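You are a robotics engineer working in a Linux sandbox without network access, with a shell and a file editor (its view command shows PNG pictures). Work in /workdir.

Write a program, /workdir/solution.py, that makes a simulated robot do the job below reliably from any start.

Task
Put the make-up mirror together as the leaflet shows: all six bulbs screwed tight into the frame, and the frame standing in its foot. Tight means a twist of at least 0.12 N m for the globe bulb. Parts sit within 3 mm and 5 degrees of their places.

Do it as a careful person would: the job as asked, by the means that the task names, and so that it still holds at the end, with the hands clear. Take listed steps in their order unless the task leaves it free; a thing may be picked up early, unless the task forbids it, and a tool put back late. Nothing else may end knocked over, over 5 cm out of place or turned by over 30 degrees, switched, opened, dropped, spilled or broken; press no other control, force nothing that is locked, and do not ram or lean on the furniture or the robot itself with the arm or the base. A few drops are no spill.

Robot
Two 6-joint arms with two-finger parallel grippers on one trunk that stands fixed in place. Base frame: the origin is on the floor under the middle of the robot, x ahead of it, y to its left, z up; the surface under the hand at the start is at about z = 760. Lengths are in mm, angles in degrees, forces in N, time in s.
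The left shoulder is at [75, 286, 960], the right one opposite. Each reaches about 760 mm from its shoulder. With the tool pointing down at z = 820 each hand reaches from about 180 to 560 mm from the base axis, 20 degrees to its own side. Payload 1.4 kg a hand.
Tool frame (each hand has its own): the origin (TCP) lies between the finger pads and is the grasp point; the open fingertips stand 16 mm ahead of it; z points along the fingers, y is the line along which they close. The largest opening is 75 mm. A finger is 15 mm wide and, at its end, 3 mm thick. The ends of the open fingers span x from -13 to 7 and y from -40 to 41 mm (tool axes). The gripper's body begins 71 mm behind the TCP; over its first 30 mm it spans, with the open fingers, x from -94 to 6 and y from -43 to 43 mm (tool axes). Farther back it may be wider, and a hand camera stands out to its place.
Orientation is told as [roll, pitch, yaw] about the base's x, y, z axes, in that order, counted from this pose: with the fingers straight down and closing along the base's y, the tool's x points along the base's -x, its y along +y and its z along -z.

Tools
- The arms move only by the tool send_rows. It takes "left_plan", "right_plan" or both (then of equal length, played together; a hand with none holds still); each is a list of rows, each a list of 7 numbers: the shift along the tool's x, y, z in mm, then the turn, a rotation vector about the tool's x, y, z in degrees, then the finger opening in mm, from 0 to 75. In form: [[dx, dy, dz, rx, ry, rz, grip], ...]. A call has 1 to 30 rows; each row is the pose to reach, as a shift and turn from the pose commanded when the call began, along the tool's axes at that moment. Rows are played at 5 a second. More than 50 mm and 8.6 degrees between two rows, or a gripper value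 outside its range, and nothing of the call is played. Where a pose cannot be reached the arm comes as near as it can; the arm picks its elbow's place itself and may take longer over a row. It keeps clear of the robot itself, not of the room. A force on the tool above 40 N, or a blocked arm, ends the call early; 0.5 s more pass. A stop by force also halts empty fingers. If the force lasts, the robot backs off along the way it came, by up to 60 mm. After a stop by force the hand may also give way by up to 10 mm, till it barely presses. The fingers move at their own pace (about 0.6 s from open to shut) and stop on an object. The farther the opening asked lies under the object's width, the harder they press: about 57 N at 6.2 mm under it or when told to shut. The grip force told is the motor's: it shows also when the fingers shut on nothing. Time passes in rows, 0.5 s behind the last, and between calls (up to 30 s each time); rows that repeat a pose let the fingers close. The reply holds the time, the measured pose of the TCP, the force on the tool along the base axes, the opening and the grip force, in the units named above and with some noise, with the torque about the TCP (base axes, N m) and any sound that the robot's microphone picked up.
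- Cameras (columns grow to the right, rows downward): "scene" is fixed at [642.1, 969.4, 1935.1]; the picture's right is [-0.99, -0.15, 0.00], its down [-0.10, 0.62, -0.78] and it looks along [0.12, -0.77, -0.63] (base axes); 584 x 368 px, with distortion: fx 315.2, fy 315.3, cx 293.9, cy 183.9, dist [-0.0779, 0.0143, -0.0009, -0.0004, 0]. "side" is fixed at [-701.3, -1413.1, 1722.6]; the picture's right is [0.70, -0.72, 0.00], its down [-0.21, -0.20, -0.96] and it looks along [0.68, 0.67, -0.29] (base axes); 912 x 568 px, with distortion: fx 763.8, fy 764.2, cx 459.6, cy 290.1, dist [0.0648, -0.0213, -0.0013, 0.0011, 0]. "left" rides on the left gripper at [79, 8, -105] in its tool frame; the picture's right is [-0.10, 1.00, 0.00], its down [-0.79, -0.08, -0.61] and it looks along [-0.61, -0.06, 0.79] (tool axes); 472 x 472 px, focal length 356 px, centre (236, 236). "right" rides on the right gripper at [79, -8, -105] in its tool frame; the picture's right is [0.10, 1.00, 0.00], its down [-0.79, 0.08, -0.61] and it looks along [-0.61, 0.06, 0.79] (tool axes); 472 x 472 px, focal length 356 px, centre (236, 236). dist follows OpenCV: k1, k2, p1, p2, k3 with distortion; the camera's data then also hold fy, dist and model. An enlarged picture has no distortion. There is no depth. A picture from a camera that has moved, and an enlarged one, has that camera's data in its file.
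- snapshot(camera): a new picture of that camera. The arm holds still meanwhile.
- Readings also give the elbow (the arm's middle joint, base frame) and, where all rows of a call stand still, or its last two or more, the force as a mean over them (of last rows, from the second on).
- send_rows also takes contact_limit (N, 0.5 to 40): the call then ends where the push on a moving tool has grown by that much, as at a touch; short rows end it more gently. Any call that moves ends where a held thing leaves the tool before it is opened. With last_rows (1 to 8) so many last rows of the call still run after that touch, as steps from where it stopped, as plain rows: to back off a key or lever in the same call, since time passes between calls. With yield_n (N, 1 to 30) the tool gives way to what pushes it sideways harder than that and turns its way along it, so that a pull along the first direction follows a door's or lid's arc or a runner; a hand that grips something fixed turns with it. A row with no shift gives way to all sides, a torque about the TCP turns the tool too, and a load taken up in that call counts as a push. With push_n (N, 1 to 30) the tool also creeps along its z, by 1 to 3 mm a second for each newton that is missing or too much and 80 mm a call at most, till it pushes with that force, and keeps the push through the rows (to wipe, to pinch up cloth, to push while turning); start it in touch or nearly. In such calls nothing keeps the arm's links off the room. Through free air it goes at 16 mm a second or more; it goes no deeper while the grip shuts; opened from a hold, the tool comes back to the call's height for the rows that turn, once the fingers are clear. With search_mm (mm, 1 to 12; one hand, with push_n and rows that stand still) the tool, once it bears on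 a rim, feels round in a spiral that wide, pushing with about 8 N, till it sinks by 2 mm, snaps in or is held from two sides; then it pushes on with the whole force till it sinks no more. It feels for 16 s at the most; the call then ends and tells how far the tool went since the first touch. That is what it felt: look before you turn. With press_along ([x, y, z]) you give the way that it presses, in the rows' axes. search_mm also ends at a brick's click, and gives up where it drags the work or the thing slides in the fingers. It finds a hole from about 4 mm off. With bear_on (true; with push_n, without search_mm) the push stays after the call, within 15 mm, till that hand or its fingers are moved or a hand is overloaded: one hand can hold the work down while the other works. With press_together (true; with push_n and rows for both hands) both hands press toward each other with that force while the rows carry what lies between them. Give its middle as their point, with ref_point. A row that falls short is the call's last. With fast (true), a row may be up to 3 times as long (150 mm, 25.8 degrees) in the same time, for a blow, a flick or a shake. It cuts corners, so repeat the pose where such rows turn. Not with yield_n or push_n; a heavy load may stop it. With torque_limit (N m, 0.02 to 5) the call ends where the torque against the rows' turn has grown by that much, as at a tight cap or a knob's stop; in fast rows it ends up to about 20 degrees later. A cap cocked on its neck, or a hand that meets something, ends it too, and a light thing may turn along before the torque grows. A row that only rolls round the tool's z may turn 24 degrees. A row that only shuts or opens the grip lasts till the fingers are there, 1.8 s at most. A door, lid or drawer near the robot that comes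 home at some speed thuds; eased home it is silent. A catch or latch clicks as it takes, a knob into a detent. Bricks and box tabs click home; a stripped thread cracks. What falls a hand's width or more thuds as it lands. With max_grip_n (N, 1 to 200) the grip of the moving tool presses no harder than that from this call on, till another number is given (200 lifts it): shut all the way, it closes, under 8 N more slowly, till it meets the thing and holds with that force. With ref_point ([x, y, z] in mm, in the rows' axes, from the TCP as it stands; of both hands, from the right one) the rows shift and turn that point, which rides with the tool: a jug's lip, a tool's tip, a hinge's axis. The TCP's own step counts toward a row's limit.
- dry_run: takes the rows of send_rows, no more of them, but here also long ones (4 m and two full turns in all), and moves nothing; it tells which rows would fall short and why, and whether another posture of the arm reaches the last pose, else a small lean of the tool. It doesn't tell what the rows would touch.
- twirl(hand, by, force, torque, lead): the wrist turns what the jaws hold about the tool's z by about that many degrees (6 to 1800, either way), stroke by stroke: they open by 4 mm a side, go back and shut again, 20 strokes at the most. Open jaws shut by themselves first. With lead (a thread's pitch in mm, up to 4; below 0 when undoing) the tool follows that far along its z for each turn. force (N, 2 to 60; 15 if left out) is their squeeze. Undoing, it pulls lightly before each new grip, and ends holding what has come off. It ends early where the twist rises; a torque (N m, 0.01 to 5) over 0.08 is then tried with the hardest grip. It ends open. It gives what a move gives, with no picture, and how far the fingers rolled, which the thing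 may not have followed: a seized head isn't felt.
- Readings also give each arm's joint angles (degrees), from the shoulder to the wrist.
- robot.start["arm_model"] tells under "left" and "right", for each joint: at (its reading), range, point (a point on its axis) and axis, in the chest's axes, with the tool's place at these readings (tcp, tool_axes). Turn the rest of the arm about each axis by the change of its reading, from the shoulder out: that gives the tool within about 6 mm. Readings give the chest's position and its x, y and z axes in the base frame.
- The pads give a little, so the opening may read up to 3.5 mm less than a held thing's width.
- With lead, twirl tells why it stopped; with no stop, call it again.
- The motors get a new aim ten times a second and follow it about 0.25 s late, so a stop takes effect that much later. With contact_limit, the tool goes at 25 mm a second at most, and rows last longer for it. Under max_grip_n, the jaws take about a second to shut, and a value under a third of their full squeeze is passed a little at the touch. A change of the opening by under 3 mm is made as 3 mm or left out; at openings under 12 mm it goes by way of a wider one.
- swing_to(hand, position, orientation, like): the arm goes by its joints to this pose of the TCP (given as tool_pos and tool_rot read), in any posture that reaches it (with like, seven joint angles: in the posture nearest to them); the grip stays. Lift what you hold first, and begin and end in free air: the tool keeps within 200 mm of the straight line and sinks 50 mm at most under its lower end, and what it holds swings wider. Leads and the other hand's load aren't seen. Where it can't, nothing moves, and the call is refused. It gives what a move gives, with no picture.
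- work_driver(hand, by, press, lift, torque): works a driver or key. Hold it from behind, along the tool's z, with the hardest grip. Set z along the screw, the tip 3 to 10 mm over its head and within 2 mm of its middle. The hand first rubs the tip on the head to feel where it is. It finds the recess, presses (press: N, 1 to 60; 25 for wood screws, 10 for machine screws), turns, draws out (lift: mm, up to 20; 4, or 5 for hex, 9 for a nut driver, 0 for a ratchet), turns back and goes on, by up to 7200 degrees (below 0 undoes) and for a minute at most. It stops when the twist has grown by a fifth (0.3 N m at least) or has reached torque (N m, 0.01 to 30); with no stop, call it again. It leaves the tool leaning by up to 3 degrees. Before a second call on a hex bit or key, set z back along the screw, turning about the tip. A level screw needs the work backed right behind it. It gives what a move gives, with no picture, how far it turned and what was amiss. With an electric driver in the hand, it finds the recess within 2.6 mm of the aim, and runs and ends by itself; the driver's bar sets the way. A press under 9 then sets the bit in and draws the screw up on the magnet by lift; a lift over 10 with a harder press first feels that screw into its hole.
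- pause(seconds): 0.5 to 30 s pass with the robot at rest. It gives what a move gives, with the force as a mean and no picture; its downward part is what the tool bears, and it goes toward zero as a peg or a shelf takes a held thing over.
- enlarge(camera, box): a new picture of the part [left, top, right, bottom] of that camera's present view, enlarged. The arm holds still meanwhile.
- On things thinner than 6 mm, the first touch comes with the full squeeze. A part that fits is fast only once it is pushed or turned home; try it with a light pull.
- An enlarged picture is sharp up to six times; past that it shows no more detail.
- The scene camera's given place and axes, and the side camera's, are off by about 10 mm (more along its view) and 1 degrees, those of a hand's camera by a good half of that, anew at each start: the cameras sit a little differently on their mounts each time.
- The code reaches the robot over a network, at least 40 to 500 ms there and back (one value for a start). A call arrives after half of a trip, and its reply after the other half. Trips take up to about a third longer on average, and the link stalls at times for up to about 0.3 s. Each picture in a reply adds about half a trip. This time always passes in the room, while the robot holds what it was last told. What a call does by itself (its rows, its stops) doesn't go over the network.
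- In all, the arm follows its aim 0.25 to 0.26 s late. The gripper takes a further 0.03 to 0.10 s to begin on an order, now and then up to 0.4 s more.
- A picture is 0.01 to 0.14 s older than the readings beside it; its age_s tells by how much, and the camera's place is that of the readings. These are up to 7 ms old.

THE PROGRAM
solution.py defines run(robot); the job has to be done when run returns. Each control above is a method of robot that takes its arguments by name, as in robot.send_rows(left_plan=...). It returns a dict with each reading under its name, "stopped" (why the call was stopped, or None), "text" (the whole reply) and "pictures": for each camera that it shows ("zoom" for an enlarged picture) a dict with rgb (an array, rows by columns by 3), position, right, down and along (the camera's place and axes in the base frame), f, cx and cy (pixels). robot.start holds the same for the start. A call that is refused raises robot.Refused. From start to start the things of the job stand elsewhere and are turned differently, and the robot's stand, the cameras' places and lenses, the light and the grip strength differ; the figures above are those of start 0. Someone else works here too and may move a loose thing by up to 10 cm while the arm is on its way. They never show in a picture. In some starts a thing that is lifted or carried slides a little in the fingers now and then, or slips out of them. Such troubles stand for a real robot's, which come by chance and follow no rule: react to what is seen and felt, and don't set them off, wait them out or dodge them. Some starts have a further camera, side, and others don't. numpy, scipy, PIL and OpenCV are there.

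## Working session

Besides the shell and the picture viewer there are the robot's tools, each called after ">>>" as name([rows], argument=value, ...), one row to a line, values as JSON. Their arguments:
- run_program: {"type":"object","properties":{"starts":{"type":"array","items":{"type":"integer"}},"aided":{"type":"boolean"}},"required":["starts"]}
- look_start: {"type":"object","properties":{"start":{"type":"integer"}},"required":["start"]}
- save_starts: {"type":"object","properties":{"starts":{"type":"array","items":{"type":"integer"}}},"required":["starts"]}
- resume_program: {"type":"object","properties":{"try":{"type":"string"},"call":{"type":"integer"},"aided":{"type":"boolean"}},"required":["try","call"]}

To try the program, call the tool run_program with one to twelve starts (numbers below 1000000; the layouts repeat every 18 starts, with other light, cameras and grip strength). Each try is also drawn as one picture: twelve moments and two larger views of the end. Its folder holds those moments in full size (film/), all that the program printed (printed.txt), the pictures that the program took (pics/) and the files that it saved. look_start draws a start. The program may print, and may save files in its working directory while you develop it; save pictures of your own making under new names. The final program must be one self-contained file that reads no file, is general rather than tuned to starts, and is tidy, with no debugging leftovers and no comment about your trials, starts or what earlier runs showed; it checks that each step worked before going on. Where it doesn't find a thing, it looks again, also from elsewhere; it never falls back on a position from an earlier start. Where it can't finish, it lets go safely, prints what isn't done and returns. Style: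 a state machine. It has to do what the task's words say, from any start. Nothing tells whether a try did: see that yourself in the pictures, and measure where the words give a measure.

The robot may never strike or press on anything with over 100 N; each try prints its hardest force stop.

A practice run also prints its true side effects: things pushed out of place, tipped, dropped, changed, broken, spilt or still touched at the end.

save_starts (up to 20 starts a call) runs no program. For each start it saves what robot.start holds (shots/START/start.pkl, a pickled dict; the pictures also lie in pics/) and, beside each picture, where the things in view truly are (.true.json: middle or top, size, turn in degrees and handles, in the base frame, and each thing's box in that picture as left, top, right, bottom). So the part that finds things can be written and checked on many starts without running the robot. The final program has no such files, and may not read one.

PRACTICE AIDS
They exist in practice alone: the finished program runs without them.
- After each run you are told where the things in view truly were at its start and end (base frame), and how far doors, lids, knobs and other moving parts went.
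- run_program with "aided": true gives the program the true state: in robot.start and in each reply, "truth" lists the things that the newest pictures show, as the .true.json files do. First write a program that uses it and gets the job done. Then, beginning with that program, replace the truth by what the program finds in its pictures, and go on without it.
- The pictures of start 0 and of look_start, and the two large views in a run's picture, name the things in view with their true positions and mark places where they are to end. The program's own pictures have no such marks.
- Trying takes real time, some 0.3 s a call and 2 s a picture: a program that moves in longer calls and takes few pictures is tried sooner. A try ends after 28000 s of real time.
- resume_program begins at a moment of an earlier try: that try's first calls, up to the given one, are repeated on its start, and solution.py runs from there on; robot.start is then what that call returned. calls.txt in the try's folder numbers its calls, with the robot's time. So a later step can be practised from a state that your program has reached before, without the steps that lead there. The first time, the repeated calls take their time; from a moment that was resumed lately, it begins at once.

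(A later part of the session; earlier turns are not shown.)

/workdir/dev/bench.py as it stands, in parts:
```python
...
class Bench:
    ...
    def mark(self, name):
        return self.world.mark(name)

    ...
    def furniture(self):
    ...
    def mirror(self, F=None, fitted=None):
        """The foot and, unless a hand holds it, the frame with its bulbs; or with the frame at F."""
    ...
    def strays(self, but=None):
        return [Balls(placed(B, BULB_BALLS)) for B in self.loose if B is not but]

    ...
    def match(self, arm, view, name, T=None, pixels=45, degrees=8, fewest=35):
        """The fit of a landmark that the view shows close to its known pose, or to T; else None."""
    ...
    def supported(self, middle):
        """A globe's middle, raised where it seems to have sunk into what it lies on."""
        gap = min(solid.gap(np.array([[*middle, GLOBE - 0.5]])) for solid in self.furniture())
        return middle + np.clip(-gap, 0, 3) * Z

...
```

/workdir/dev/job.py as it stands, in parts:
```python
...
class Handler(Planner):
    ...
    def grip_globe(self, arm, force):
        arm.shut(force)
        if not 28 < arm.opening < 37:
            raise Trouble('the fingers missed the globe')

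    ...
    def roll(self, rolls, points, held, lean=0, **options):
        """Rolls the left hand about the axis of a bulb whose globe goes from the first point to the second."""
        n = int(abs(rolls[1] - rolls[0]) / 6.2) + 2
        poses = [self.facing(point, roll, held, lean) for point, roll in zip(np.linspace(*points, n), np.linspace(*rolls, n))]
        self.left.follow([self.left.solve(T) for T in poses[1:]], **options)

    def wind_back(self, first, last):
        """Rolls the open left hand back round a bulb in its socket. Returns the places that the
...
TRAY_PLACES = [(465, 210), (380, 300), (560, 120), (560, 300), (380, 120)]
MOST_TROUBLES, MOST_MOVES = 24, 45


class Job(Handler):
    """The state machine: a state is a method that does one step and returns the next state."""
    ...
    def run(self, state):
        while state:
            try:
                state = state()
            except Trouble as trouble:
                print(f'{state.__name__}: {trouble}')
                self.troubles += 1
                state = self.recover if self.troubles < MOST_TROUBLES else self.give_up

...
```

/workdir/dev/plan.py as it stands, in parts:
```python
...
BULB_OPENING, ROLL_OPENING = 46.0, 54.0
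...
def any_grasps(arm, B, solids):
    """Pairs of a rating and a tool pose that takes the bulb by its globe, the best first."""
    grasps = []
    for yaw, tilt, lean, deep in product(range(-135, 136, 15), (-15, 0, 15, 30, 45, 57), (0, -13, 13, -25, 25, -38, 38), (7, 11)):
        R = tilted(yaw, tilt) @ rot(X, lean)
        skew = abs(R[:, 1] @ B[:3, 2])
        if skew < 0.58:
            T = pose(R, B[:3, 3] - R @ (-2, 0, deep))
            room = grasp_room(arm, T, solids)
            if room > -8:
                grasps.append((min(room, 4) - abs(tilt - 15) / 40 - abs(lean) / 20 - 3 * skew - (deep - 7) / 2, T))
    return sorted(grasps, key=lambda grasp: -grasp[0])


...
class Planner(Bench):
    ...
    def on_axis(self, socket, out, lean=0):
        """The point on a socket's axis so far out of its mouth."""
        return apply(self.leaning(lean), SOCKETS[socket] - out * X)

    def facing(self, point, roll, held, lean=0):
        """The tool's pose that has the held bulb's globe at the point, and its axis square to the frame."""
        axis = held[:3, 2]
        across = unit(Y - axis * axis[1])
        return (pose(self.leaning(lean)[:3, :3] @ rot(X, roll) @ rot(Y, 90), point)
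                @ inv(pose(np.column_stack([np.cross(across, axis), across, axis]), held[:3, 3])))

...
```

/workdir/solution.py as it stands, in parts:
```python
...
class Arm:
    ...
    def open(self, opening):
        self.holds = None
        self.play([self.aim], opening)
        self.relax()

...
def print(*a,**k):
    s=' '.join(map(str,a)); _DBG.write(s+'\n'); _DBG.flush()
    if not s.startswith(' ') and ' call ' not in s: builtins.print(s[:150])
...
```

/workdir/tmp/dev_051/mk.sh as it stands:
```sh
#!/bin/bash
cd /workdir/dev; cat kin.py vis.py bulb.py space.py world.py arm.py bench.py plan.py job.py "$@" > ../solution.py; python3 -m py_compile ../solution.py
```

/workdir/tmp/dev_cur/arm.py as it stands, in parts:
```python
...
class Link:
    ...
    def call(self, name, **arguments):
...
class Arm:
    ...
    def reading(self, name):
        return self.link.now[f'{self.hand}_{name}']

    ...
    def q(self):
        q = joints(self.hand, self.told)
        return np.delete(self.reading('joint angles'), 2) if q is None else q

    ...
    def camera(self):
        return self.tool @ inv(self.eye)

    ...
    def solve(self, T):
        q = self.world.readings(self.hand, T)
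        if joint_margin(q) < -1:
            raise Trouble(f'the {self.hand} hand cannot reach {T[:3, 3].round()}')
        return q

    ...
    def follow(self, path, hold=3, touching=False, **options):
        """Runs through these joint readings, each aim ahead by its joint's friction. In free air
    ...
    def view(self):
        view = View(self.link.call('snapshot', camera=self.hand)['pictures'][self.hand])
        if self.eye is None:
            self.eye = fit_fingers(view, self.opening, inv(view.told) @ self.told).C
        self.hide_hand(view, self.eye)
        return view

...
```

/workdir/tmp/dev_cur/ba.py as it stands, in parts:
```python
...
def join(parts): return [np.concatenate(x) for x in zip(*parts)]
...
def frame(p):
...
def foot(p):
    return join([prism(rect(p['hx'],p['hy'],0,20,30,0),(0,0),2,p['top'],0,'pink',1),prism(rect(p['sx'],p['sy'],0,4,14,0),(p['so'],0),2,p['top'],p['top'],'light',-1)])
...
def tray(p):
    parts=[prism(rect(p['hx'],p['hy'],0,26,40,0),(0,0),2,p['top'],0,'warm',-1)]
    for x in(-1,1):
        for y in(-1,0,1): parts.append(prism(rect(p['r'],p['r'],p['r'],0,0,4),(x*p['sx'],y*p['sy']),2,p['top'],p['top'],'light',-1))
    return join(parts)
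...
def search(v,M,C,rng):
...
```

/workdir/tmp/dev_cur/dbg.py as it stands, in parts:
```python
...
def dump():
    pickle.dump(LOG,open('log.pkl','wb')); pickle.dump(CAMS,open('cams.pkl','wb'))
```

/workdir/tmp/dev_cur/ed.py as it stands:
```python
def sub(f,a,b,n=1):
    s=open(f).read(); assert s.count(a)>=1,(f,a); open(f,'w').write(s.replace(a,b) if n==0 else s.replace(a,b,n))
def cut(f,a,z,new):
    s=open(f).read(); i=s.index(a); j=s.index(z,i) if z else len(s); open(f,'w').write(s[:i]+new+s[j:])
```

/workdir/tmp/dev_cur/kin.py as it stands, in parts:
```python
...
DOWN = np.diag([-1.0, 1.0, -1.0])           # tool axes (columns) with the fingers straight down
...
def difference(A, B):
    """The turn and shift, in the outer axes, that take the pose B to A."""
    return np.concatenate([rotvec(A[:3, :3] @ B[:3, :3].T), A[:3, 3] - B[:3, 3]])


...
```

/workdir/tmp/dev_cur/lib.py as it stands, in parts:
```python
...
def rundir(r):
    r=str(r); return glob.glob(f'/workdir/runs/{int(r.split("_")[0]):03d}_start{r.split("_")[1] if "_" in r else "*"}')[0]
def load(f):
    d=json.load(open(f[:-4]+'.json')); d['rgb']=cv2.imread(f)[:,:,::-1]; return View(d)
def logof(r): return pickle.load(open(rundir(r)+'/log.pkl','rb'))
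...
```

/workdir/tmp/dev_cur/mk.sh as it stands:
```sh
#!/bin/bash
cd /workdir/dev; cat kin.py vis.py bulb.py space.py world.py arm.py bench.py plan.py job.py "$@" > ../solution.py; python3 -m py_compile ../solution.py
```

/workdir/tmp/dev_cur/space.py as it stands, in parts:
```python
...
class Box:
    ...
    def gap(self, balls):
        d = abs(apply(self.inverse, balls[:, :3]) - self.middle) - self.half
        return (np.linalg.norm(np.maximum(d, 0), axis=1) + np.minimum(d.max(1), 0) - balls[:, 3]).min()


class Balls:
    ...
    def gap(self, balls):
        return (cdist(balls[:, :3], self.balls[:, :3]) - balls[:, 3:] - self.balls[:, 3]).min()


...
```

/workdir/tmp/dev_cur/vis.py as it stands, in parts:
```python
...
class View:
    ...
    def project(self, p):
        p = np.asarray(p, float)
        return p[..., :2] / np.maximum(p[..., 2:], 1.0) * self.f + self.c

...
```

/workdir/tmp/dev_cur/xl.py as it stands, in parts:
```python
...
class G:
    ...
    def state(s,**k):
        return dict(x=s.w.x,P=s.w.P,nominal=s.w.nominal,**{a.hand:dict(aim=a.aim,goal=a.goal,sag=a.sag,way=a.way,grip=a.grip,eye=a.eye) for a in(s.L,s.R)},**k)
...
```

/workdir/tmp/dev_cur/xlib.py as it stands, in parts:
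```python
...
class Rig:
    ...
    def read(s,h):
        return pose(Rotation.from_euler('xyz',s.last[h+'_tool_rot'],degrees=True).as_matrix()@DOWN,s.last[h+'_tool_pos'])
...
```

View /workdir/tmp/a.png

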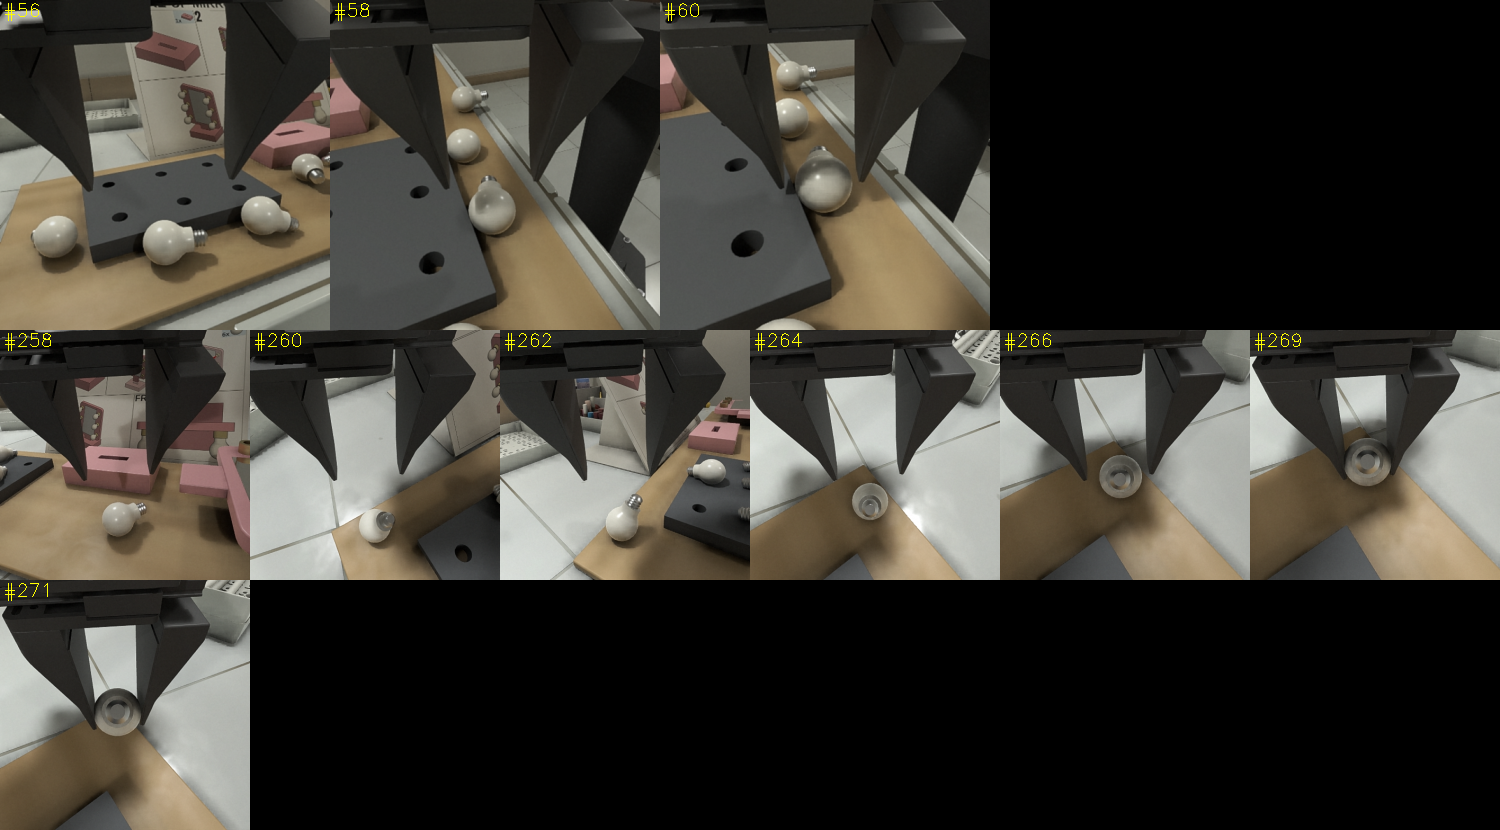

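```bash
cd /workdir/dev && sed -n 1,58p kin.py; sed -n 126,315p vis.py; ./mk.sh; python3 - <<'E'
import re,ast,collections
s=open('/workdir/solution.py').read(); t=ast.parse(s)
names=set()
for n in ast.walk(t):
    if isinstance(n,(ast.FunctionDef,ast.ClassDef)): names.add(n.name)
    if isinstance(n,ast.Name) and isinstance(n.ctx,ast.Store): names.add(n.id)
    if isinstance(n,ast.Attribute) and isinstance(n.ctx,ast.Store): names.add(n.attr)
    if isinstance(n,(ast.Import,ast.ImportFrom)): names|={a.asname or a.name for a in n.names}
    if isinstance(n,ast.arg): names.add(n.arg)
print([n for n in names if len(re.findall(r'\b'+re.escape(n)+r'\b',s))<2]); print(len(s.split('\n')),'lines; over 130:',[i+1 for i,l in enumerate(s.split('\n')) if len(l)>130])
E
```

```text
import heapq
from copy import copy
from functools import cached_property, lru_cache
from itertools import cycle, product

import cv2
import numpy as np
from scipy.ndimage import map_coordinates
from scipy.spatial.distance import cdist
from scipy.spatial.transform import Rotation

X, Y, Z = np.eye(3)
DOWN = np.diag([-1.0, 1.0, -1.0])           # tool axes (columns) with the fingers straight down
SHOULDER = {'left': np.array([60.0, 300.0, 960.0]), 'right': np.array([60.0, -300.0, 960.0])}
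JOINT_LOW = np.array([-148.0, -88.0, 2.0, -88.0, 2.0, -118.0])
JOINT_HIGH = np.array([173.0, 118.0, 159.0, 88.0, 178.0, 118.0])
JOINT_WEIGHT = np.array([1.0, 1.0, 0.8, 0.5, 0.4, 0.3])   # how far each joint swings the hand


def unit(v):
    v = np.asarray(v, float)
    return v / np.linalg.norm(v)


def rot(axis, degrees):
    return from_rotvec(unit(axis) * degrees)


def heading(azimuth, elevation):
    a, e = np.radians([azimuth, elevation])
    return np.array([np.cos(a) * np.cos(e), np.sin(a) * np.cos(e), np.sin(e)])


def bearing(v):
    """The azimuth and elevation of a direction."""
    return np.degrees([np.arctan2(v[1], v[0]), np.arctan2(v[2], np.hypot(v[0], v[1]))])


def tilted(azimuth, tilt):
    """The tool's axes with the fingers raised from straight down by tilt, toward the azimuth."""
    return rot(Z, azimuth) @ rot(Y, -tilt) @ DOWN


def rotvec(R):
    return np.degrees(Rotation.from_matrix(R).as_rotvec())


def from_rotvec(v):
    return cv2.Rodrigues(np.radians(np.asarray(v, float)))[0]


def pose(R=None, p=None):
    T = np.eye(4)
    if R is not None:
        T[:3, :3] = R
    if p is not None:
        T[:3, 3] = p
    return T

def image_edges(view, model, C):
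    """The model's points in the camera's axes and in the picture, with their normals there."""
    points, normal, tangent = model.seen_from(inv(C)[:3, 3])
    P = apply(C, points)
    uv = view.project(P)
    t = view.project(P + 0.1 * tangent @ C[:3, :3].T) - uv
    n = np.column_stack([-t[:, 1], t[:, 0]]) / (np.linalg.norm(t, axis=1, keepdims=True) + 1e-12)
    n *= np.sign(((view.project(P + 0.1 * normal @ C[:3, :3].T) - uv) * n).sum(1))[:, None]
    return P, uv, n


def step_strength(model, inner, outer):
    """How well pairs of colours fit the inside and outside of the model's edges."""
    strength = np.zeros(inner.shape[:-1])
    for name in set(model.channel):
        m = model.channel == name
        if name == 'any':
            strength[m] = np.linalg.norm(inner[m] - outer[m], axis=-1) / 90
        else:
            strength[m] = colour(name, inner[m]) - colour(name, outer[m])
    return strength * model.sign.reshape((-1,) + (1,) * (strength.ndim - 1))


def find_edges(view, model, uv, n, reach):
    """Offsets along the normals n to the nearest fitting edge, and which of them were found."""
    s = np.arange(-reach - 5, reach + 5.01, 0.5)
    profile = view.sample(uv[:, None] + n[:, None] * s[None, :, None])
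    strength = step_strength(model, profile[:, 5:-15], profile[:, 15:-5])
    k = np.argmax(np.minimum(strength, 1.3 + 0.1 * strength) * (1 - 0.5 * (s[10:-10] / reach) ** 2), 1)
    i = np.arange(len(k))
    change = profile[i, k + 5] - profile[i, k + 15]
    window = (profile[i[:, None], k[:, None] + np.arange(4, 17)] * change[:, None]).sum(-1)
    slope = window[:, :-2] - window[:, 2:]
    j = np.clip(np.argmax(slope, 1), 1, 9)
    a, b, c = slope[i, j - 1], slope[i, j], slope[i, j + 1]
    offset = s[k + 5 + j] + 0.5 * np.clip(0.5 * (a - c) / np.minimum(a - 2 * b + c, -1e-6), -1, 1)
    found = (strength[i, k] > 0.22) & (b >= a) & (b >= c) & view.shows(uv + n * offset[:, None])
    return offset, found


class Fit:
    """A model's pose C in the camera's axes; share of its visible edge points that the picture
    bears out, their count, and the covariance of turn (degrees) and shift (mm)."""

    def __init__(self, C, share, count, covariance):
        self.C, self.share, self.count, self.covariance = C, share, count, covariance


def refine(views, model, C, reaches=(10, 7, 5, 3, 2), spread=(8, 30), expected=None):
    """Fits the model's pose to the edges in pictures taken from one place."""
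    expected = C if expected is None else expected
    prior = np.diag(1 / np.repeat(np.asarray(spread, float), 3) ** 2)
    for reach in reaches:
        rows, offsets, visible = [], [], 0
        for view in views:
            P, uv, n = image_edges(view, model, C)
            offset, found = find_edges(view, model, uv, n, reach)
            shown = view.shows(uv) & (P[:, 2] > 20)
            g = np.column_stack([n, -(n * P[:, :2]).sum(1) / P[:, 2]]) * view.f / P[:, 2:]
            rows.append(np.hstack([np.cross(P - C[:3, 3], g) * np.pi / 180, g])[found & shown])
            offsets.append(offset[found & shown])
            visible += shown.sum()
        J, r = np.vstack(rows), np.concatenate(offsets)
        back = difference(expected, C)
        x = np.zeros(6)
        for scale in (1, 0.6, 0.4, 0.3, 0.3):
            w = 1 / (1 + ((r - J @ x) / (scale * reach)) ** 2) ** 2
            H = J.T @ (J * w[:, None]) + prior
            x = np.linalg.solve(H, J.T @ (w * r) + prior @ back)
        C = moved(C, x)
    count = int((abs(r - J @ x) < 1.2).sum())
    return Fit(C, count / max(visible, 1), count, np.linalg.inv(H))


def edge_score(view, model, C, shifts, gap=3):
    """How well the model's outline, moved by each of the shifts in the picture, meets edges."""
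    _, uv, n = image_edges(view, model, C)
    score = np.zeros(len(shifts))
    for name in set(model.channel):
        m = model.channel == name
        image = cv2.GaussianBlur(colour(name, view.rgb), (0, 0), gap / 2)
        at = uv[m] + shifts[:, None]
        step = (view.lookup(image, at - gap * n[m]) - view.lookup(image, at + gap * n[m])) * model.sign[m]
        score += ((np.clip(step, -0.1, 0.5) - 0.1) * view.shows(at)).sum(1)
    return score


def spot(view, camera, model, T, reach, yaws):
    """The pose, slid from T over the table by up to reach and turned by one of the yaws, at which
    the model's coloured outline best meets edges."""
    model = model.only(model.channel != 'light')
    model = model.only(np.arange(len(model.front)) % (len(model.front) // 60) == 0)
    image = cv2.GaussianBlur(colour(model.channel[0], view.rgb), (0, 0), 2.5)
    grid = np.arange(-reach, reach + 1, 5.0)
    slides = np.stack(np.meshgrid(grid, grid, 0), -1).reshape(-1, 3)
    best = []
    for yaw in yaws:
        turned = moved(T, np.array([0, 0, yaw, 0, 0, 0]))
        P, _, n = image_edges(view, model, inv(camera) @ turned)
        uv = view.project(P + (slides @ camera[:3, :3])[:, None])
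        step = (view.lookup(image, uv - 6 * n) - view.lookup(image, uv + 6 * n)) * model.sign
        score = ((np.clip(step, -0.1, 0.6) - 0.15) * view.shows(uv)).sum(1)
        best.append((score.max(), shifted(turned, slides[score.argmax()])))
    return max(best, key=lambda b: b[0])[1]


def locate(view, model, C, pixels=45, degrees=8):
    """Finds a model whose pose in the camera's axes is known to so many pixels and degrees."""
    grid = np.arange(-pixels, pixels + 1, 3.0)
    shifts = np.stack(np.meshgrid(grid, grid), -1).reshape(-1, 2)
    sparse = model.only(np.arange(len(model.front)) % 2 == 0)
    starts = []
    for roll in (-6, -3, 0, 3, 6) if degrees > 1 else (-1.5, 0, 1.5):
        turned = pose(rot(C[:3, 3], roll)) @ C
        score = edge_score(view, sparse, turned, shifts)
        middle = np.clip(image_edges(view, sparse, turned)[1].mean(0), 0, view.size)
        swing = np.cross(view.ray(middle), view.ray(middle + shifts[score.argmax()]))
        starts.append((score.max(), pose(from_rotvec(np.degrees(swing))) @ turned))
    starts.sort(key=lambda s: -s[0])
    return max((refine([view], model, C0, spread=(degrees, 30), expected=C) for _, C0 in starts[:2]), key=lambda fit: fit.count)


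# ---------------------------------------------------------------- the kit

TABLE_Z, BOARD_Z = 760.0, 769.0
FOOT_HEIGHT = 32.0
FACE_X, MOUTH_X, TONGUE_END = -8.0, -21.0, -150.0
SOCKETS = [np.array([MOUTH_X, y, z]) for z in (-70.0, 0.0, 70.0) for y in (68.0, -68.0)]
GLOBE, CAP_END = 17.0, 34.0


def frame_edges():
    """The frame in its own axes: x into the sockets, z from the tongue to the top."""
    plate = prism((0, 0), (90, 105), 17, 0, -7.2, 7.2, 'pink', 1)
    tongue = prism((0, -135.5), (24.8, 15), 0, 0, -5.4, 5.4, 'pink', 1)
    edges = (plate.only((plate.normal[:, 2] > -0.5) | (abs(plate.front[:, 1]) > 36))
             + tongue.only(tongue.normal[:, 2] < 0.5)
             + prism((0, 0), (47.5, 91.3), 0, 0, -8.7, -8.7, 'pink', -1))
    for _, y, z in SOCKETS:
        edges += prism((y, z), (11.1, 11.1), 11.1, 0, MOUTH_X, FACE_X, 'pink', -1)
        edges += prism((y, z), (6.6, 6.6), 6.6, 0, MOUTH_X, MOUTH_X, 'light', -1, step=3)
    return edges


def foot_edges():
    """The foot, with its origin under the middle of the slot, which runs along y."""
    return (prism((0, 0), (45, 70), 0, 2, FOOT_HEIGHT - 0.5, 0.5, 'pink', 1, step=3)
            + prism((0, 0), (6.4, 25.4), 0, 2, FOOT_HEIGHT - 1, FOOT_HEIGHT - 1, 'light', -1, step=2))


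def tray_edges():
    edges = prism((0, 0), (64.1, 94.4), 0, 2, 18, 0, 'warm', -1)
    for x in (-35, 35):
        for y in (-65, 0, 65):
            edges += prism((x, y), (6.6, 6.6), 6.6, 2, 18, 18, 'light', -1, step=2.5)
    return edges


def finger_edges(opening):
    """The outline of both fingers' ends as the hand's camera sees it, in the tool's axes."""
    corners = np.array([[-43.2, 1.5, -26], [-8.2, -0.2, 14.4], [3.5, 0.4, 17], [5, 2.6, 16.3], [4.9, 7.6, -11]])
    outward = np.array([[-0.5, -1, 0.5], [0, -1, 0.3], [0.5, 0, 1], [0.2, 1, 0.2]])
    points, normals, tangents = [], [], []
    for side in ([1, 1, 1], [1, -1, 1]):
        for a, b, n, count in zip(corners, corners[1:], outward, (24, 6, 3, 18)):
            for t in np.arange(1, count + 1) / (count + 1):
                points.append((a + (b - a) * t + [0, opening / 2, 0]) * side)
                normals.append(n * side)
                tangents.append(unit(b - a) * side)
    return Edges(np.array(points), np.array(points), np.array(normals), np.array(tangents), 'light', -1)


FRAME, FOOT, TRAY = frame_edges(), foot_edges(), tray_edges()
PLATE = FRAME.only(FRAME.front[:, 2] > -115)      # what shows of the frame when it stands in its foot
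MODELS = {'frame': FRAME, 'foot': FOOT, 'tray': TRAY}


def fit_fingers(view, opening, C):
    """The tool's true pose in the camera's axes, from the fingers in the picture; C is the told one."""
    model = finger_edges(opening)
    grid = np.arange(-36, 36.1, 2.0)
    shifts = np.stack(np.meshgrid(grid, grid), -1).reshape(-1, 2)
    starts = []
    for depth in range(104, 162, 2):
        trial = pose(C[:3, :3], (0, 0, depth))
        score = edge_score(view, model, trial, shifts, gap=2)
        shift = shifts[score.argmax()] * trial[2, 3] / view.f
        starts.append((score.max(), pose(p=(*shift, 0)) @ trial))
    return refine([view], model, max(starts, key=lambda s: s[0])[1], (5, 4, 3, 2, 2), (0.4, 30), C)
['__add__']
2101 lines; over 130: [1385, 1539]
```

```bash
cd /workdir/dev && python3 - <<'E'
exec(open('ed.py').read())
sub('bench.py','GLOBE - 0.5]','GLOBE - 1.5]')
sub('kin.py','import heapq\n','''"""Puts the make-up mirror together: the frame into its foot, then six bulbs into the frame.

The hand cameras find the parts by fitting their outlines, and a Kalman filter keeps track of them
and of the arms' errors. The bulbs are first laid out on their tray. The right hand stands the frame
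in the foot. The left hand starts each bulb in its socket, tries it with a light pull, and turns it
stroke by stroke till it takes the twist, while the right camera watches from the side. The state
machine is the class Job. Lengths are in mm, angles in degrees.
"""
import heapq
''')
sub('plan.py','''    for yaw, tilt, lean, deep in product(range(-135, 136, 15), (-15, 0, 15, 30, 45, 57), (0, -13, 13, -25, 25, -38, 38), (7, 11)):
''','''    tilts, leans = (-15, 0, 15, 30, 45, 57), (0, -13, 13, -25, 25, -38, 38)
    for yaw, tilt, lean, deep in product(range(-135, 136, 15), tilts, leans, (7, 11)):
''')
sub('job.py','''            except Trouble as trouble:
                print(f'{state.__name__}: {trouble}')''','''            except MISHAPS as trouble:
                print(f'{state.__name__}: {trouble}')''')
sub('job.py','''            except Trouble as trouble:
                print(f'{step.__name__}: {trouble}')''','''            except MISHAPS as trouble:
                print(f'{step.__name__}: {trouble}')''')
sub('job.py','''MOST_TROUBLES, MOST_MOVES = 24, 45
''','''MOST_TROUBLES, MOST_MOVES = 24, 45
MISHAPS = (Trouble, ValueError, LookupError)     # the last two where a picture gives a fit nothing to go by
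''')
E
./mk.sh; awk 'length>128{print NR": "$0}' ../solution.py
```

```text
226:             cv2.circle(view.hidden, self.project(ball[:3]).astype(int).tolist(), int(self.f * (ball[3] + 2) / ball[2]) + 2, 1, -1)
1394:         fixed, movable = ([solid.gap(globe) for solid in solids] for solids in (self.furniture()[-1:] + self.mirror(), self.strays(B)))
1548:         poses = [self.facing(self.on_axis(socket, out), roll, held) for out in (22, 75) for roll in (first, (first + last) / 2, last)]
1906:         feel = [(-5, 7, -9, 8, 6), (1, 7, -9, 8, 6), (0, 7, -11, 1, 6), (0, -4, -11, 0, 6), (0, -4, -14, 0, 0), (0, 0, -16, 0, 0)]
```

```bash
cd /workdir/dev && python3 - <<'E'
exec(open('ed.py').read())
sub('vis.py','''            cv2.circle(view.hidden, self.project(ball[:3]).astype(int).tolist(), int(self.f * (ball[3] + 2) / ball[2]) + 2, 1, -1)
''','''            radius = int(self.f * (ball[3] + 2) / ball[2]) + 2
            cv2.circle(view.hidden, self.project(ball[:3]).astype(int).tolist(), radius, 1, -1)
''')
sub('plan.py','''        fixed, movable = ([solid.gap(globe) for solid in solids] for solids in (self.furniture()[-1:] + self.mirror(), self.strays(B)))
''','''        fixed = [solid.gap(globe) for solid in self.furniture()[-1:] + self.mirror()]
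        movable = [solid.gap(globe) for solid in self.strays(B)]
''')
sub('job.py','''        poses = [self.facing(self.on_axis(socket, out), roll, held) for out in (22, 75) for roll in (first, (first + last) / 2, last)]
''','''        poses = [self.facing(self.on_axis(socket, out), roll, held) for out in (22, 75) for roll in np.linspace(first, last, 3)]
''')
sub('job.py','''        feel = [(-5, 7, -9, 8, 6), (1, 7, -9, 8, 6), (0, 7, -11, 1, 6), (0, -4, -11, 0, 6), (0, -4, -14, 0, 0), (0, 0, -16, 0, 0)]
''','''        feel = [(-5, 7, -9, 8, 6), (1, 7, -9, 8, 6), (0, 7, -11, 1, 6),
                (0, -4, -11, 0, 6), (0, -4, -14, 0, 0), (0, 0, -16, 0, 0)]
''')
E
./mk.sh dbg.py dbg2.py; rm -rf ../tmp/dev_060 && mkdir -p ../tmp/dev_060 && cp *.py *.sh ../tmp/dev_060/
```

```text
(no output)
```

>>> run_program(starts=[109,110,111,114,118,123,125,112])

```text
start 109: the program ran to its end; ended at 2694 s after 1437 calls; force stops 0; side effects: none; picture: runs/060_start109/film.png
truly, at the start (base frame, mm): pink mirror frame middle [465.0, -208.0, 818.0], turned 180.0 degrees; globe bulb middle [436.0, 369.0, 783.0], turned 168.0 degrees; globe bulb middle [357.0, 101.0, 783.0], turned -79.0 degrees; globe bulb middle [378.0, 31.0, 786.0], turned -14.0 degrees; globe bulb middle [546.0, 335.0, 789.0], turned -28.0 degrees; globe bulb middle [450.0, -1.0, 786.0], turned -77.0 degrees; globe bulb middle [558.0, 180.0, 783.0], turned 67.0 degrees; mirror kit board middle [465.0, 30.0, 782.0], turned -90.0 degrees; pink mirror foot middle [525.0, 30.0, 785.0], turned -90.0 degrees
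truly, at the end (base frame, mm): pink mirror frame middle [513.0, 30.0, 904.0], turned -90.0 degrees; globe bulb middle [487.0, -38.0, 856.0], turned -88.0 degrees; globe bulb middle [487.0, 98.0, 856.0], turned -89.0 degrees; globe bulb middle [485.0, -38.0, 926.0], turned -88.0 degrees; globe bulb middle [482.0, -38.0, 996.0], turned -90.0 degrees; globe bulb middle [482.0, 98.0, 996.0], turned -93.0 degrees; globe bulb middle [484.0, 98.0, 926.0], turned 87.0 degrees
move_bulb: the fingers missed the globe
The mirror stands in its foot, with all six bulbs tight.

start 110: the program ran to its end; ended at 2278 s after 1337 calls; force stops 0; side effects: none; picture: runs/060_start110/film.png
truly, at the start (base frame, mm): pink mirror frame middle [515.0, -208.0, 818.0], turned 180.0 degrees; globe bulb middle [404.0, 41.0, 783.0], turned -90.0 degrees; globe bulb middle [500.0, 386.0, 783.0], turned 53.0 degrees; globe bulb middle [400.0, 176.0, 785.0], turned 44.0 degrees; globe bulb middle [427.0, 316.0, 785.0], turned -50.0 degrees; globe bulb middle [477.0, 58.0, 786.0], turned -58.0 degrees; globe bulb middle [460.0, 130.0, 786.0], turned 111.0 degrees; mirror kit board middle [515.0, 30.0, 782.0], turned -90.0 degrees; pink mirror foot middle [575.0, 30.0, 785.0], turned -90.0 degrees
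truly, at the end (base frame, mm): pink mirror frame middle [564.0, 29.0, 904.0], turned -89.0 degrees; globe bulb middle [535.0, 97.0, 926.0], turned -89.0 degrees; globe bulb middle [537.0, 97.0, 856.0], turned -87.0 degrees; globe bulb middle [532.0, 96.0, 996.0], turned -88.0 degrees; globe bulb middle [539.0, -39.0, 856.0], turned -88.0 degrees; globe bulb middle [537.0, -39.0, 926.0], turned -84.0 degrees; globe bulb middle [534.0, -39.0, 996.0], turned -89.0 degrees
move_bulb: the bulb is not where it should be
The mirror stands in its foot, with all six bulbs tight.

start 111: the program ran to its end; ended at 2891 s after 1481 calls; force stops 0; side effects: none; picture: runs/060_start111/film.png
truly, at the start (base frame, mm): pink mirror frame middle [515.0, -258.0, 818.0], turned 180.0 degrees; globe bulb middle [558.0, 357.0, 783.0], turned 19.0 degrees; globe bulb middle [401.0, 206.0, 782.0], turned 135.0 degrees; globe bulb middle [404.0, 143.0, 786.0], turned 98.0 degrees; globe bulb middle [397.0, 262.0, 786.0], turned -136.0 degrees; globe bulb middle [455.0, -84.0, 786.0], turned 95.0 degrees; globe bulb middle [437.0, 73.0, 786.0], turned 96.0 degrees; mirror kit board middle [515.0, -20.0, 782.0], turned -90.0 degrees; pink mirror foot middle [575.0, -20.0, 785.0], turned -90.0 degrees
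truly, at the end (base frame, mm): pink mirror frame middle [563.0, -20.0, 904.0], turned -89.0 degrees; globe bulb middle [531.0, 48.0, 996.0], turned -88.0 degrees; globe bulb middle [536.0, 48.0, 856.0], turned -88.0 degrees; globe bulb middle [536.0, -88.0, 926.0], turned -89.0 degrees; globe bulb middle [534.0, 48.0, 926.0], turned -89.0 degrees; globe bulb middle [538.0, -88.0, 856.0], turned -88.0 degrees; globe bulb middle [533.0, -88.0, 996.0], turned -89.0 degrees
fetch: the bulb has slid in the fingers
The mirror stands in its foot, with all six bulbs tight.

start 114: the program ran to its end; ended at 2568 s after 1283 calls; force stops 0; side effects: none; picture: runs/060_start114/film.png
truly, at the start (base frame, mm): pink mirror frame middle [465.0, -258.0, 818.0], turned 180.0 degrees; globe bulb middle [333.0, 159.0, 780.0], turned -178.0 degrees; globe bulb middle [381.0, 96.0, 783.0], turned 31.0 degrees; globe bulb middle [392.0, 352.0, 786.0], turned -7.0 degrees; globe bulb middle [375.0, 255.0, 786.0], turned 25.0 degrees; globe bulb middle [501.0, 89.0, 786.0], turned 111.0 degrees; globe bulb middle [417.0, -39.0, 786.0], turned 137.0 degrees; mirror kit board middle [465.0, -20.0, 782.0], turned -90.0 degrees; pink mirror foot middle [525.0, -20.0, 785.0], turned -90.0 degrees; mirror kit leaflet middle [693.0, -20.0, 893.0], turned -90.0 degrees
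truly, at the end (base frame, mm): pink mirror frame middle [513.0, -19.0, 904.0], turned -89.0 degrees; globe bulb middle [483.0, -88.0, 996.0], turned -89.0 degrees; globe bulb middle [483.0, 48.0, 926.0], turned -88.0 degrees; globe bulb middle [486.0, 48.0, 856.0], turned -86.0 degrees; globe bulb middle [488.0, -88.0, 856.0], turned -80.0 degrees; globe bulb middle [481.0, 48.0, 996.0], turned -89.0 degrees; globe bulb middle [486.0, -88.0, 926.0], turned -84.0 degrees
The mirror stands in its foot, with all six bulbs tight.

start 118: the program ran to its end; ended at 2719 s after 1553 calls; force stops 0; side effects: none; picture: runs/060_start118/film.png
truly, at the start (base frame, mm): pink mirror frame middle [565.0, -258.0, 818.0], turned -180.0 degrees; globe bulb middle [631.0, 322.0, 783.0], turned -30.0 degrees; globe bulb middle [519.0, 362.0, 783.0], turned 111.0 degrees; globe bulb middle [452.0, 229.0, 783.0], turned 9.0 degrees; globe bulb middle [469.0, -94.0, 786.0], turned -114.0 degrees; globe bulb middle [422.0, 84.0, 774.0], turned -121.0 degrees; globe bulb middle [481.0, 282.0, 786.0], turned -15.0 degrees; mirror kit board middle [565.0, -20.0, 782.0], turned -90.0 degrees; pink mirror foot middle [625.0, -20.0, 785.0], turned -90.0 degrees
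truly, at the end (base frame, mm): pink mirror frame middle [613.0, -20.0, 904.0], turned -89.0 degrees; globe bulb middle [583.0, 48.0, 926.0], turned -85.0 degrees; globe bulb middle [586.0, 48.0, 856.0], turned -88.0 degrees; globe bulb middle [588.0, -88.0, 856.0], turned -88.0 degrees; globe bulb middle [581.0, 48.0, 996.0], turned 69.0 degrees; globe bulb middle [585.0, -88.0, 926.0], turned -89.0 degrees; globe bulb middle [583.0, -88.0, 996.0], turned -90.0 degrees
move_bulb: a bulb is no longer where it lay
The mirror stands in its foot, with all six bulbs tight.

start 123: the program ran to its end; ended at 2761 s after 1488 calls; force stops 0; side effects: none; picture: runs/060_start123/film.png
truly, at the start (base frame, mm): pink mirror frame middle [515.0, -258.0, 818.0], turned 180.0 degrees; globe bulb middle [413.0, 79.0, 783.0], turned 107.0 degrees; globe bulb middle [421.0, -21.0, 783.0], turned 65.0 degrees; globe bulb middle [481.0, 140.0, 800.0], turned -171.0 degrees; globe bulb middle [484.0, -53.0, 785.0], turned 53.0 degrees; globe bulb middle [421.0, 334.0, 786.0], turned 88.0 degrees; globe bulb middle [431.0, 196.0, 786.0], turned -11.0 degrees; mirror kit board middle [515.0, -20.0, 782.0], turned -90.0 degrees; pink mirror foot middle [575.0, -20.0, 785.0], turned -90.0 degrees
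truly, at the end (base frame, mm): pink mirror frame middle [565.0, -21.0, 904.0], turned -89.0 degrees; globe bulb middle [540.0, -89.0, 856.0], turned -88.0 degrees; globe bulb middle [536.0, 47.0, 926.0], turned -88.0 degrees; globe bulb middle [535.0, -89.0, 996.0], turned -87.0 degrees; globe bulb middle [537.0, -89.0, 926.0], turned -88.0 degrees; globe bulb middle [533.0, 47.0, 996.0], turned -89.0 degrees; globe bulb middle [538.0, 47.0, 856.0], turned -89.0 degrees
fetch: the bulb has slid in the fingers
The mirror stands in its foot, with all six bulbs tight.

start 125: the program ran to its end; ended at 2513 s after 1560 calls; force stops 0; side effects: none; picture: runs/060_start125/film.png
truly, at the start (base frame, mm): pink mirror frame middle [365.0, -158.0, 818.0], turned 180.0 degrees; globe bulb middle [336.0, 422.0, 783.0], turned -9.0 degrees; globe bulb middle [462.0, 253.0, 783.0], turned -16.0 degrees; globe bulb middle [275.0, 104.0, 785.0], turned -1.0 degrees; globe bulb middle [258.0, 38.0, 786.0], turned -25.0 degrees; globe bulb middle [327.0, 48.0, 785.0], turned 4.0 degrees; globe bulb middle [333.0, 104.0, 785.0], turned 0.0 degrees; mirror kit board middle [365.0, 80.0, 782.0], turned -90.0 degrees; pink mirror foot middle [425.0, 80.0, 785.0], turned -90.0 degrees; mirror kit leaflet middle [593.0, 80.0, 893.0], turned -90.0 degrees
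truly, at the end (base frame, mm): pink mirror frame middle [412.0, 80.0, 904.0], turned -89.0 degrees; globe bulb middle [387.0, 11.0, 856.0], turned -88.0 degrees; globe bulb middle [382.0, 11.0, 996.0], turned -89.0 degrees; globe bulb middle [382.0, 147.0, 926.0], turned -86.0 degrees; globe bulb middle [385.0, 147.0, 856.0], turned 88.0 degrees; globe bulb middle [384.0, 11.0, 926.0], turned -87.0 degrees; globe bulb middle [380.0, 147.0, 996.0], turned -85.0 degrees; mirror kit board middle [365.0, 80.0, 782.0], turned -90.0 degrees; pink mirror foot middle [423.0, 80.0, 785.0], turned -89.0 degrees; mirror kit leaflet middle [593.0, 80.0, 893.0], turned -90.0 degrees
start_bulb: the bulb sits askew in the fingers
start_bulb: the bulb sits askew in the fingers
The mirror stands in its foot, with all six bulbs tight.

start 112: the program ran to its end; ended at 2987 s after 1614 calls; force stops 0; side effects: none; picture: runs/060_start112/film.png
truly, at the start (base frame, mm): pink mirror frame middle [515.0, -208.0, 818.0], turned 180.0 degrees; globe bulb middle [445.0, 398.0, 783.0], turned 57.0 degrees; globe bulb middle [574.0, 365.0, 783.0], turned 4.0 degrees; globe bulb middle [409.0, 159.0, 786.0], turned 76.0 degrees; globe bulb middle [398.0, 42.0, 786.0], turned -23.0 degrees; globe bulb middle [400.0, 295.0, 785.0], turned -78.0 degrees; globe bulb middle [618.0, 157.0, 783.0], turned -5.0 degrees; mirror kit board middle [515.0, 30.0, 782.0], turned -90.0 degrees; pink mirror foot middle [575.0, 30.0, 785.0], turned -90.0 degrees
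truly, at the end (base frame, mm): pink mirror frame middle [563.0, 30.0, 904.0], turned -90.0 degrees; globe bulb middle [531.0, 98.0, 996.0], turned -88.0 degrees; globe bulb middle [534.0, 98.0, 926.0], turned -89.0 degrees; globe bulb middle [532.0, -38.0, 996.0], turned -91.0 degrees; globe bulb middle [536.0, 98.0, 856.0], turned -90.0 degrees; globe bulb middle [538.0, -38.0, 856.0], turned -88.0 degrees; globe bulb middle [535.0, -38.0, 926.0], turned -109.0 degrees
fetch: the bulb has slid in the fingers
fetch: the bulb has slid in the fingers
fetch: the bulb has slid in the fingers
The mirror stands in its foot, with all six bulbs tight.
```

```bash
cd /workdir/dev && for s in 111 123 112; do grep -h -B1 "has slid" ../runs/060_start$s/dbg.txt | grep picked | cut -c1-75; done; grep -B4 "askew" ../runs/060_start125/dbg.txt | cut -c1-150; grep -B3 "missed" ../runs/060_start109/dbg.txt | cut -c1-150; python3 - <<'E'
import re,glob
for f in sorted(glob.glob('/workdir/runs/060_*/dbg.txt')):
    out=[];cur=None;pre=''
    for l in open(f):
        m=re.search(r'stroke \((-?\d+), (-?\d+)\) ([\d.]+) rise (-?[\d.]+)',l)
        if l.startswith('tighten'): cur=[]; out.append((pre,cur))
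        elif l.startswith(('fetch','check','screw')): cur=None; pre=''
        elif m:
            if cur is None: pre=m[4][1:] if m[4][0]=='0' else m[4]
            else: cur.append(m[4][1:] if m[4][0]=='0' else m[4])
    print(f[-16:-8],' | '.join(f"({p}) "+' '.join(c) for p,c in out))
E
```

```text
  #499 picked [ 7.44 -0.06 -3.72] meant [-3. -0.  7.] open 31.0 z [ 0.72 -0
  #283 picked [ 5.42 -0.03 -1.82] meant [-3. -0.  7.] open 32.3 z [ 0.75 -0
  #646 picked [ 6.97 -0.12 20.07] meant [-3.  0.  7.] open 31.7 z [-0.08  0
  #710 picked [ 5.15 -0.13 -2.67] meant [-3. -0.  7.] open 31.3 z [ 0.72 -0
  #806 picked [ 6.01 -0.1  -5.88] meant [-3. -0.  7.] open 30.9 z [ 0.72 -0
  #800 bulb [-49.04   0.42  -0.14] tip [1.07 3.23] hold [-1.19  0.06  5.93] slant 44.4 side 0.9
  #805 bulb [-38.59   0.49   2.09] tip [0.62 0.4 ] hold [-1.04 -0.02  5.92] slant 44.4 side 0.9
  #805 lined up, error [ 1.46 -0.6  -1.49]
  #809 bulb [-30.85  -2.15   0.02] tip [-0.63 -0.23] hold [-1.21 -0.01  6.04] slant 45.0 side 3.1
start_bulb: the bulb sits askew in the fingers
--
  #816 stays False [42.13 -0.47  2.54] frame came -4.3
  #819 stays False [50.33  1.17  1.16] frame came -4.3
start_bulb call 820 t 1403.0 cpu 187
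  #824 shift [-1.57 -1.05  0.  ]
start_bulb: the bulb sits askew in the fingers
move_bulb call 74 t 186.3 cpu 59
  obs #76 left tray share 0.75 n 67 d 4.4 off [ 0.01 -2.64  0.25  0.33 -2.12 -2.14] res [ 1.21 -0.61 -2.33]
  #78 left again (-19,348,15 -154/-19) (-21,348,17 -153/-20)
move_bulb: the fingers missed the globe
start109 (.15) .23 | (.18) .09 .12 .13 .20 | (.16) .06 .21 .25 | (.14) .17 .19 .17 .28 | (.14) .13 .21 .22 | (.14) .19 .26
start110 (.10) .06 .20 .16 .21 | (.15) .24 | (.16) .21 .19 .26 | (.06) .04 .12 .17 .20 | (.20) .24 | (.11) .16 .23
start111 (.00) .02 .08 .01 -0.03 .12 .18 | (.13) .12 .15 .10 .10 .21 | (.07) .05 .29 | (.05) .08 .15 .17 .15 .23 | (.03) .22 | (.20) .18 .22
start112 (.12) .08 .07 .06 .20 | (-0.01) .10 .18 .17 .20 | (.19) .12 .18 .15 .15 .19 | (.12) .07 .19 .27 | (.15) .16 .20 .24 | (.12) .12 .13 .22
start114 (.12) .24 | (.17) .21 .20 .28 | (.14) .24 | (.20) .16 .31 | (.14) .20 .25 | (.14) .16 .31
start118 (.04) .13 .11 .07 .11 .13 .14 .21 | (.25) .23 | (.18) .07 .15 .12 .11 .09 .09 .18 | (.11) .07 .17 .22 | (.08) .09 .11 .01 .15 .17 .09 .23 | (.13) .19 .12 .15 .18 .27
start123 (.16) .16 .13 .20 .21 | (.17) .09 .19 .24 | (.21) .09 .17 .21 | (.19) .08 .02 .08 .07 .14 .11 .05 .05 .19 | (.15) .12 .13 .22 | (.19) .28
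start125 (.20) .21 .30 | (.11) .01 .25 | (.18) .32 | (-0.12) -0.01 .01 .26 | (.26) .11 .24 | (.00) .24
```

```bash
cd /workdir/dev && cat > t67.py <<'E'
from lib import *
import re
# gathers the wrench at the end of all strokes
def strokes(r):
    L=logof(r); T=[(m[1],int(m[2])) for m in re.finditer(r'^(\w+) call (\d+)',open(rundir(r)+'/dbg.txt').read(),re.M)]
    out=[]; bulb=0
    for (name,a),(_,b) in zip(T,T[1:]):
        if name=='screw': bulb+=1
        if name in('screw','tighten'):
            for i in range(a,b-1):
                if 'max_grip_n' in L[i]['kw']:
                    e=L[i+1]; R=Rotation.from_euler('xyz',e['left_tool_rot'],degrees=True).as_matrix()@DOWN
                    out.append(dict(run=r,bulb=bulb,state=name,grip=L[i]['kw']['max_grip_n'],g=e['left_grasp_force'],F=R.T@e['left_ft_force'],M=R.T@e['left_moment'],R=R,q=e['left_joint angles'],call=i+2,open=e['left_opening']))
    return out
if __name__=='__main__':
    S=[]
    for d in sorted(glob.glob('/workdir/runs/06*')+glob.glob('/workdir/runs/059*')+glob.glob('/workdir/runs/056*')):
        n=d.split('/')[-1]; S+=strokes(f"{int(n[:3])}_{n.split('start')[1]}")
    pickle.dump(S,open('/workdir/tmp/strokes.pkl','wb')); print(len(S))
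E
python3 t67.py; cat > t68.py <<'E'
import pickle,numpy as np,itertools
np.set_printoptions(precision=3,suppress=True,linewidth=200)
S=pickle.load(open('/workdir/tmp/strokes.pkl','rb')); G=[list(g) for k,g in itertools.groupby(S,lambda s:(s['run'],s['bulb']))]
G=[g for g in G if len(g)>10 and g[-1]['state']=='tighten']
free=[];tight=[]
for g in G:
    W=np.array([[*s['M'],*s['F']] for s in g]); base=np.median(W[:7],0)
    free+=list(W[:7]-W[:7].mean(0)); k=[i for i,s in enumerate(g) if s['state']=='tighten']
    tight+=[[g[i]['grip'],g[i]['g'],*(W[i]-base)] for i in k]
free=np.array(free); tight=np.array(tight); print(len(G),'free sd',free.std(0)); print('tight mean',tight.mean(0),'sd',tight.std(0))
for th in range(-30,31,5):
    u=np.array([np.sin(np.radians(th)),0,np.cos(np.radians(th))]); c=np.cos(np.radians(th+28))
    t=-tight[:,2:5]@u/c
    print(th,'free sd %.3f'%((free[:,:3]@u/c).std()),' '.join('%d: %.3f±%.3f'%(gr,t[tight[:,0]==gr].mean(),t[tight[:,0]==gr].std()) for gr in(11,13,15,16,17,18)))
print([(gr,int((tight[:,0]==gr).sum()),tight[tight[:,0]==gr,1].mean().round(1)) for gr in(11,13,15,16,17,18)])
E
python3 t68.py
```

```text
1521
114 free sd [0.032 0.026 0.03  0.765 1.016 0.685]
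tight mean [13.604 11.821  0.078  0.017 -0.153  0.243 -0.374 -0.021] sd [2.398 2.423 0.056 0.039 0.063 1.04  1.294 0.818]
-30 free sd 0.032 11: 0.164±0.077 13: 0.185±0.072 15: 0.173±0.076 16: 0.171±0.058 17: 0.177±0.069 18: 0.157±0.045
-25 free sd 0.032 11: 0.164±0.077 13: 0.185±0.071 15: 0.173±0.075 16: 0.171±0.058 17: 0.176±0.068 18: 0.158±0.044
-20 free sd 0.032 11: 0.164±0.076 13: 0.185±0.071 15: 0.174±0.074 16: 0.171±0.058 17: 0.176±0.067 18: 0.158±0.043
-15 free sd 0.032 11: 0.164±0.076 13: 0.185±0.070 15: 0.174±0.074 16: 0.172±0.059 17: 0.175±0.066 18: 0.159±0.042
-10 free sd 0.032 11: 0.165±0.076 13: 0.185±0.070 15: 0.174±0.073 16: 0.172±0.059 17: 0.174±0.066 18: 0.159±0.041
-5 free sd 0.033 11: 0.165±0.076 13: 0.185±0.070 15: 0.175±0.073 16: 0.172±0.060 17: 0.173±0.065 18: 0.160±0.041
0 free sd 0.034 11: 0.165±0.077 13: 0.185±0.070 15: 0.175±0.073 16: 0.172±0.062 17: 0.173±0.064 18: 0.161±0.040
5 free sd 0.035 11: 0.165±0.078 13: 0.185±0.070 15: 0.176±0.073 16: 0.173±0.064 17: 0.172±0.064 18: 0.161±0.040
10 free sd 0.037 11: 0.165±0.079 13: 0.185±0.071 15: 0.176±0.074 16: 0.173±0.067 17: 0.171±0.064 18: 0.162±0.040
15 free sd 0.039 11: 0.166±0.082 13: 0.185±0.073 15: 0.177±0.075 16: 0.174±0.070 17: 0.170±0.064 18: 0.163±0.040
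20 free sd 0.043 11: 0.166±0.085 13: 0.185±0.075 15: 0.178±0.077 16: 0.174±0.075 17: 0.168±0.064 18: 0.164±0.040
25 free sd 0.047 11: 0.166±0.090 13: 0.185±0.079 15: 0.179±0.081 16: 0.175±0.082 17: 0.167±0.066 18: 0.165±0.042
30 free sd 0.053 11: 0.167±0.097 13: 0.185±0.084 15: 0.180±0.087 16: 0.176±0.091 17: 0.165±0.069 18: 0.167±0.044
[(11, 114, np.float64(10.3)), (13, 86, np.float64(11.4)), (15, 60, np.float64(11.9)), (16, 37, np.float64(13.0)), (17, 20, np.float64(15.0)), (18, 11, np.float64(15.8))]
```

```bash
cd /workdir/dev && grep -n "^tighten\|^screw" ../runs/060_start123/dbg.txt | cut -c1-60 | tr '\n' ';'; cat > p.py <<'E'

def PATCH(j):
    def tighten():
        arm=j.left; socket,(first,last)=j.socket,j.rolls; rolls=(max(first,last-40),last); base=np.median(j.twists[socket][:7]); print('base %.2f'%base,rolls,socket)
        def tw(): return -j.mark('frame')[:3,0]@arm.reading('moment')-base
        for grip in (11,15,21):
            pts=j.wind_back(*rolls); j.grip_globe(arm,grip); out=[tw()]; F0=j.right.camera@j.match(j.right,j.right.view(),'frame').C
            R=np.linspace(*rolls,11); P=np.linspace(*pts,11)
            for r,p in zip(R[1:],P[1:]):
                arm.follow([arm.solve(j.facing(p,r,j.hold))],hold=0,touching=True); out.append(tw())
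            F1=j.right.camera@j.match(j.right,j.right.view(),'frame').C
            j.link.call('pause',seconds=2); out.append(tw())
            print('fine',grip,arm.reading('grasp_force'),np.array(out),'frame',difference(F1,F0).round(1)); arm.open(ROLL_OPENING)
        for grip in (11,15,21):
            for limit in (0.12,0.18,0.25):
                pts=j.wind_back(*rolls); j.grip_globe(arm,grip); q0=arm.q[5]
                try: j.roll(rolls,pts,j.hold,touching=True,torque_limit=limit); why='no stop'
                except Trouble as t: why=str(t)[:70]
                print('limit',grip,limit,'turned %.0f'%(arm.q[5]-q0),'twist %.2f'%tw(),why); arm.open(ROLL_OPENING)
        raise SystemExit
    j.tighten=tighten
E
```

```text
73:screw call 390 t 818.9 cpu 162;81:tighten call 490 t 1002.6 cpu 169;99:screw call 580 t 1156.9 cpu 181;108:tighten call 681 t 1342.2 cpu 187;129:screw call 771 t 1492.2 cpu 199;137:tighten call 868 t 1670.8 cpu 206;154:screw call 947 t 1801.7 cpu 215;162:tighten call 1050 t 1990.0 cpu 221;184:screw call 1176 t 2207.5 cpu 233;193:tighten call 1281 t 2399.8 cpu 240;213:screw call 1371 t 2544.9 cpu 253;222:tighten call 1466 t 2720.2 cpu 260;
```

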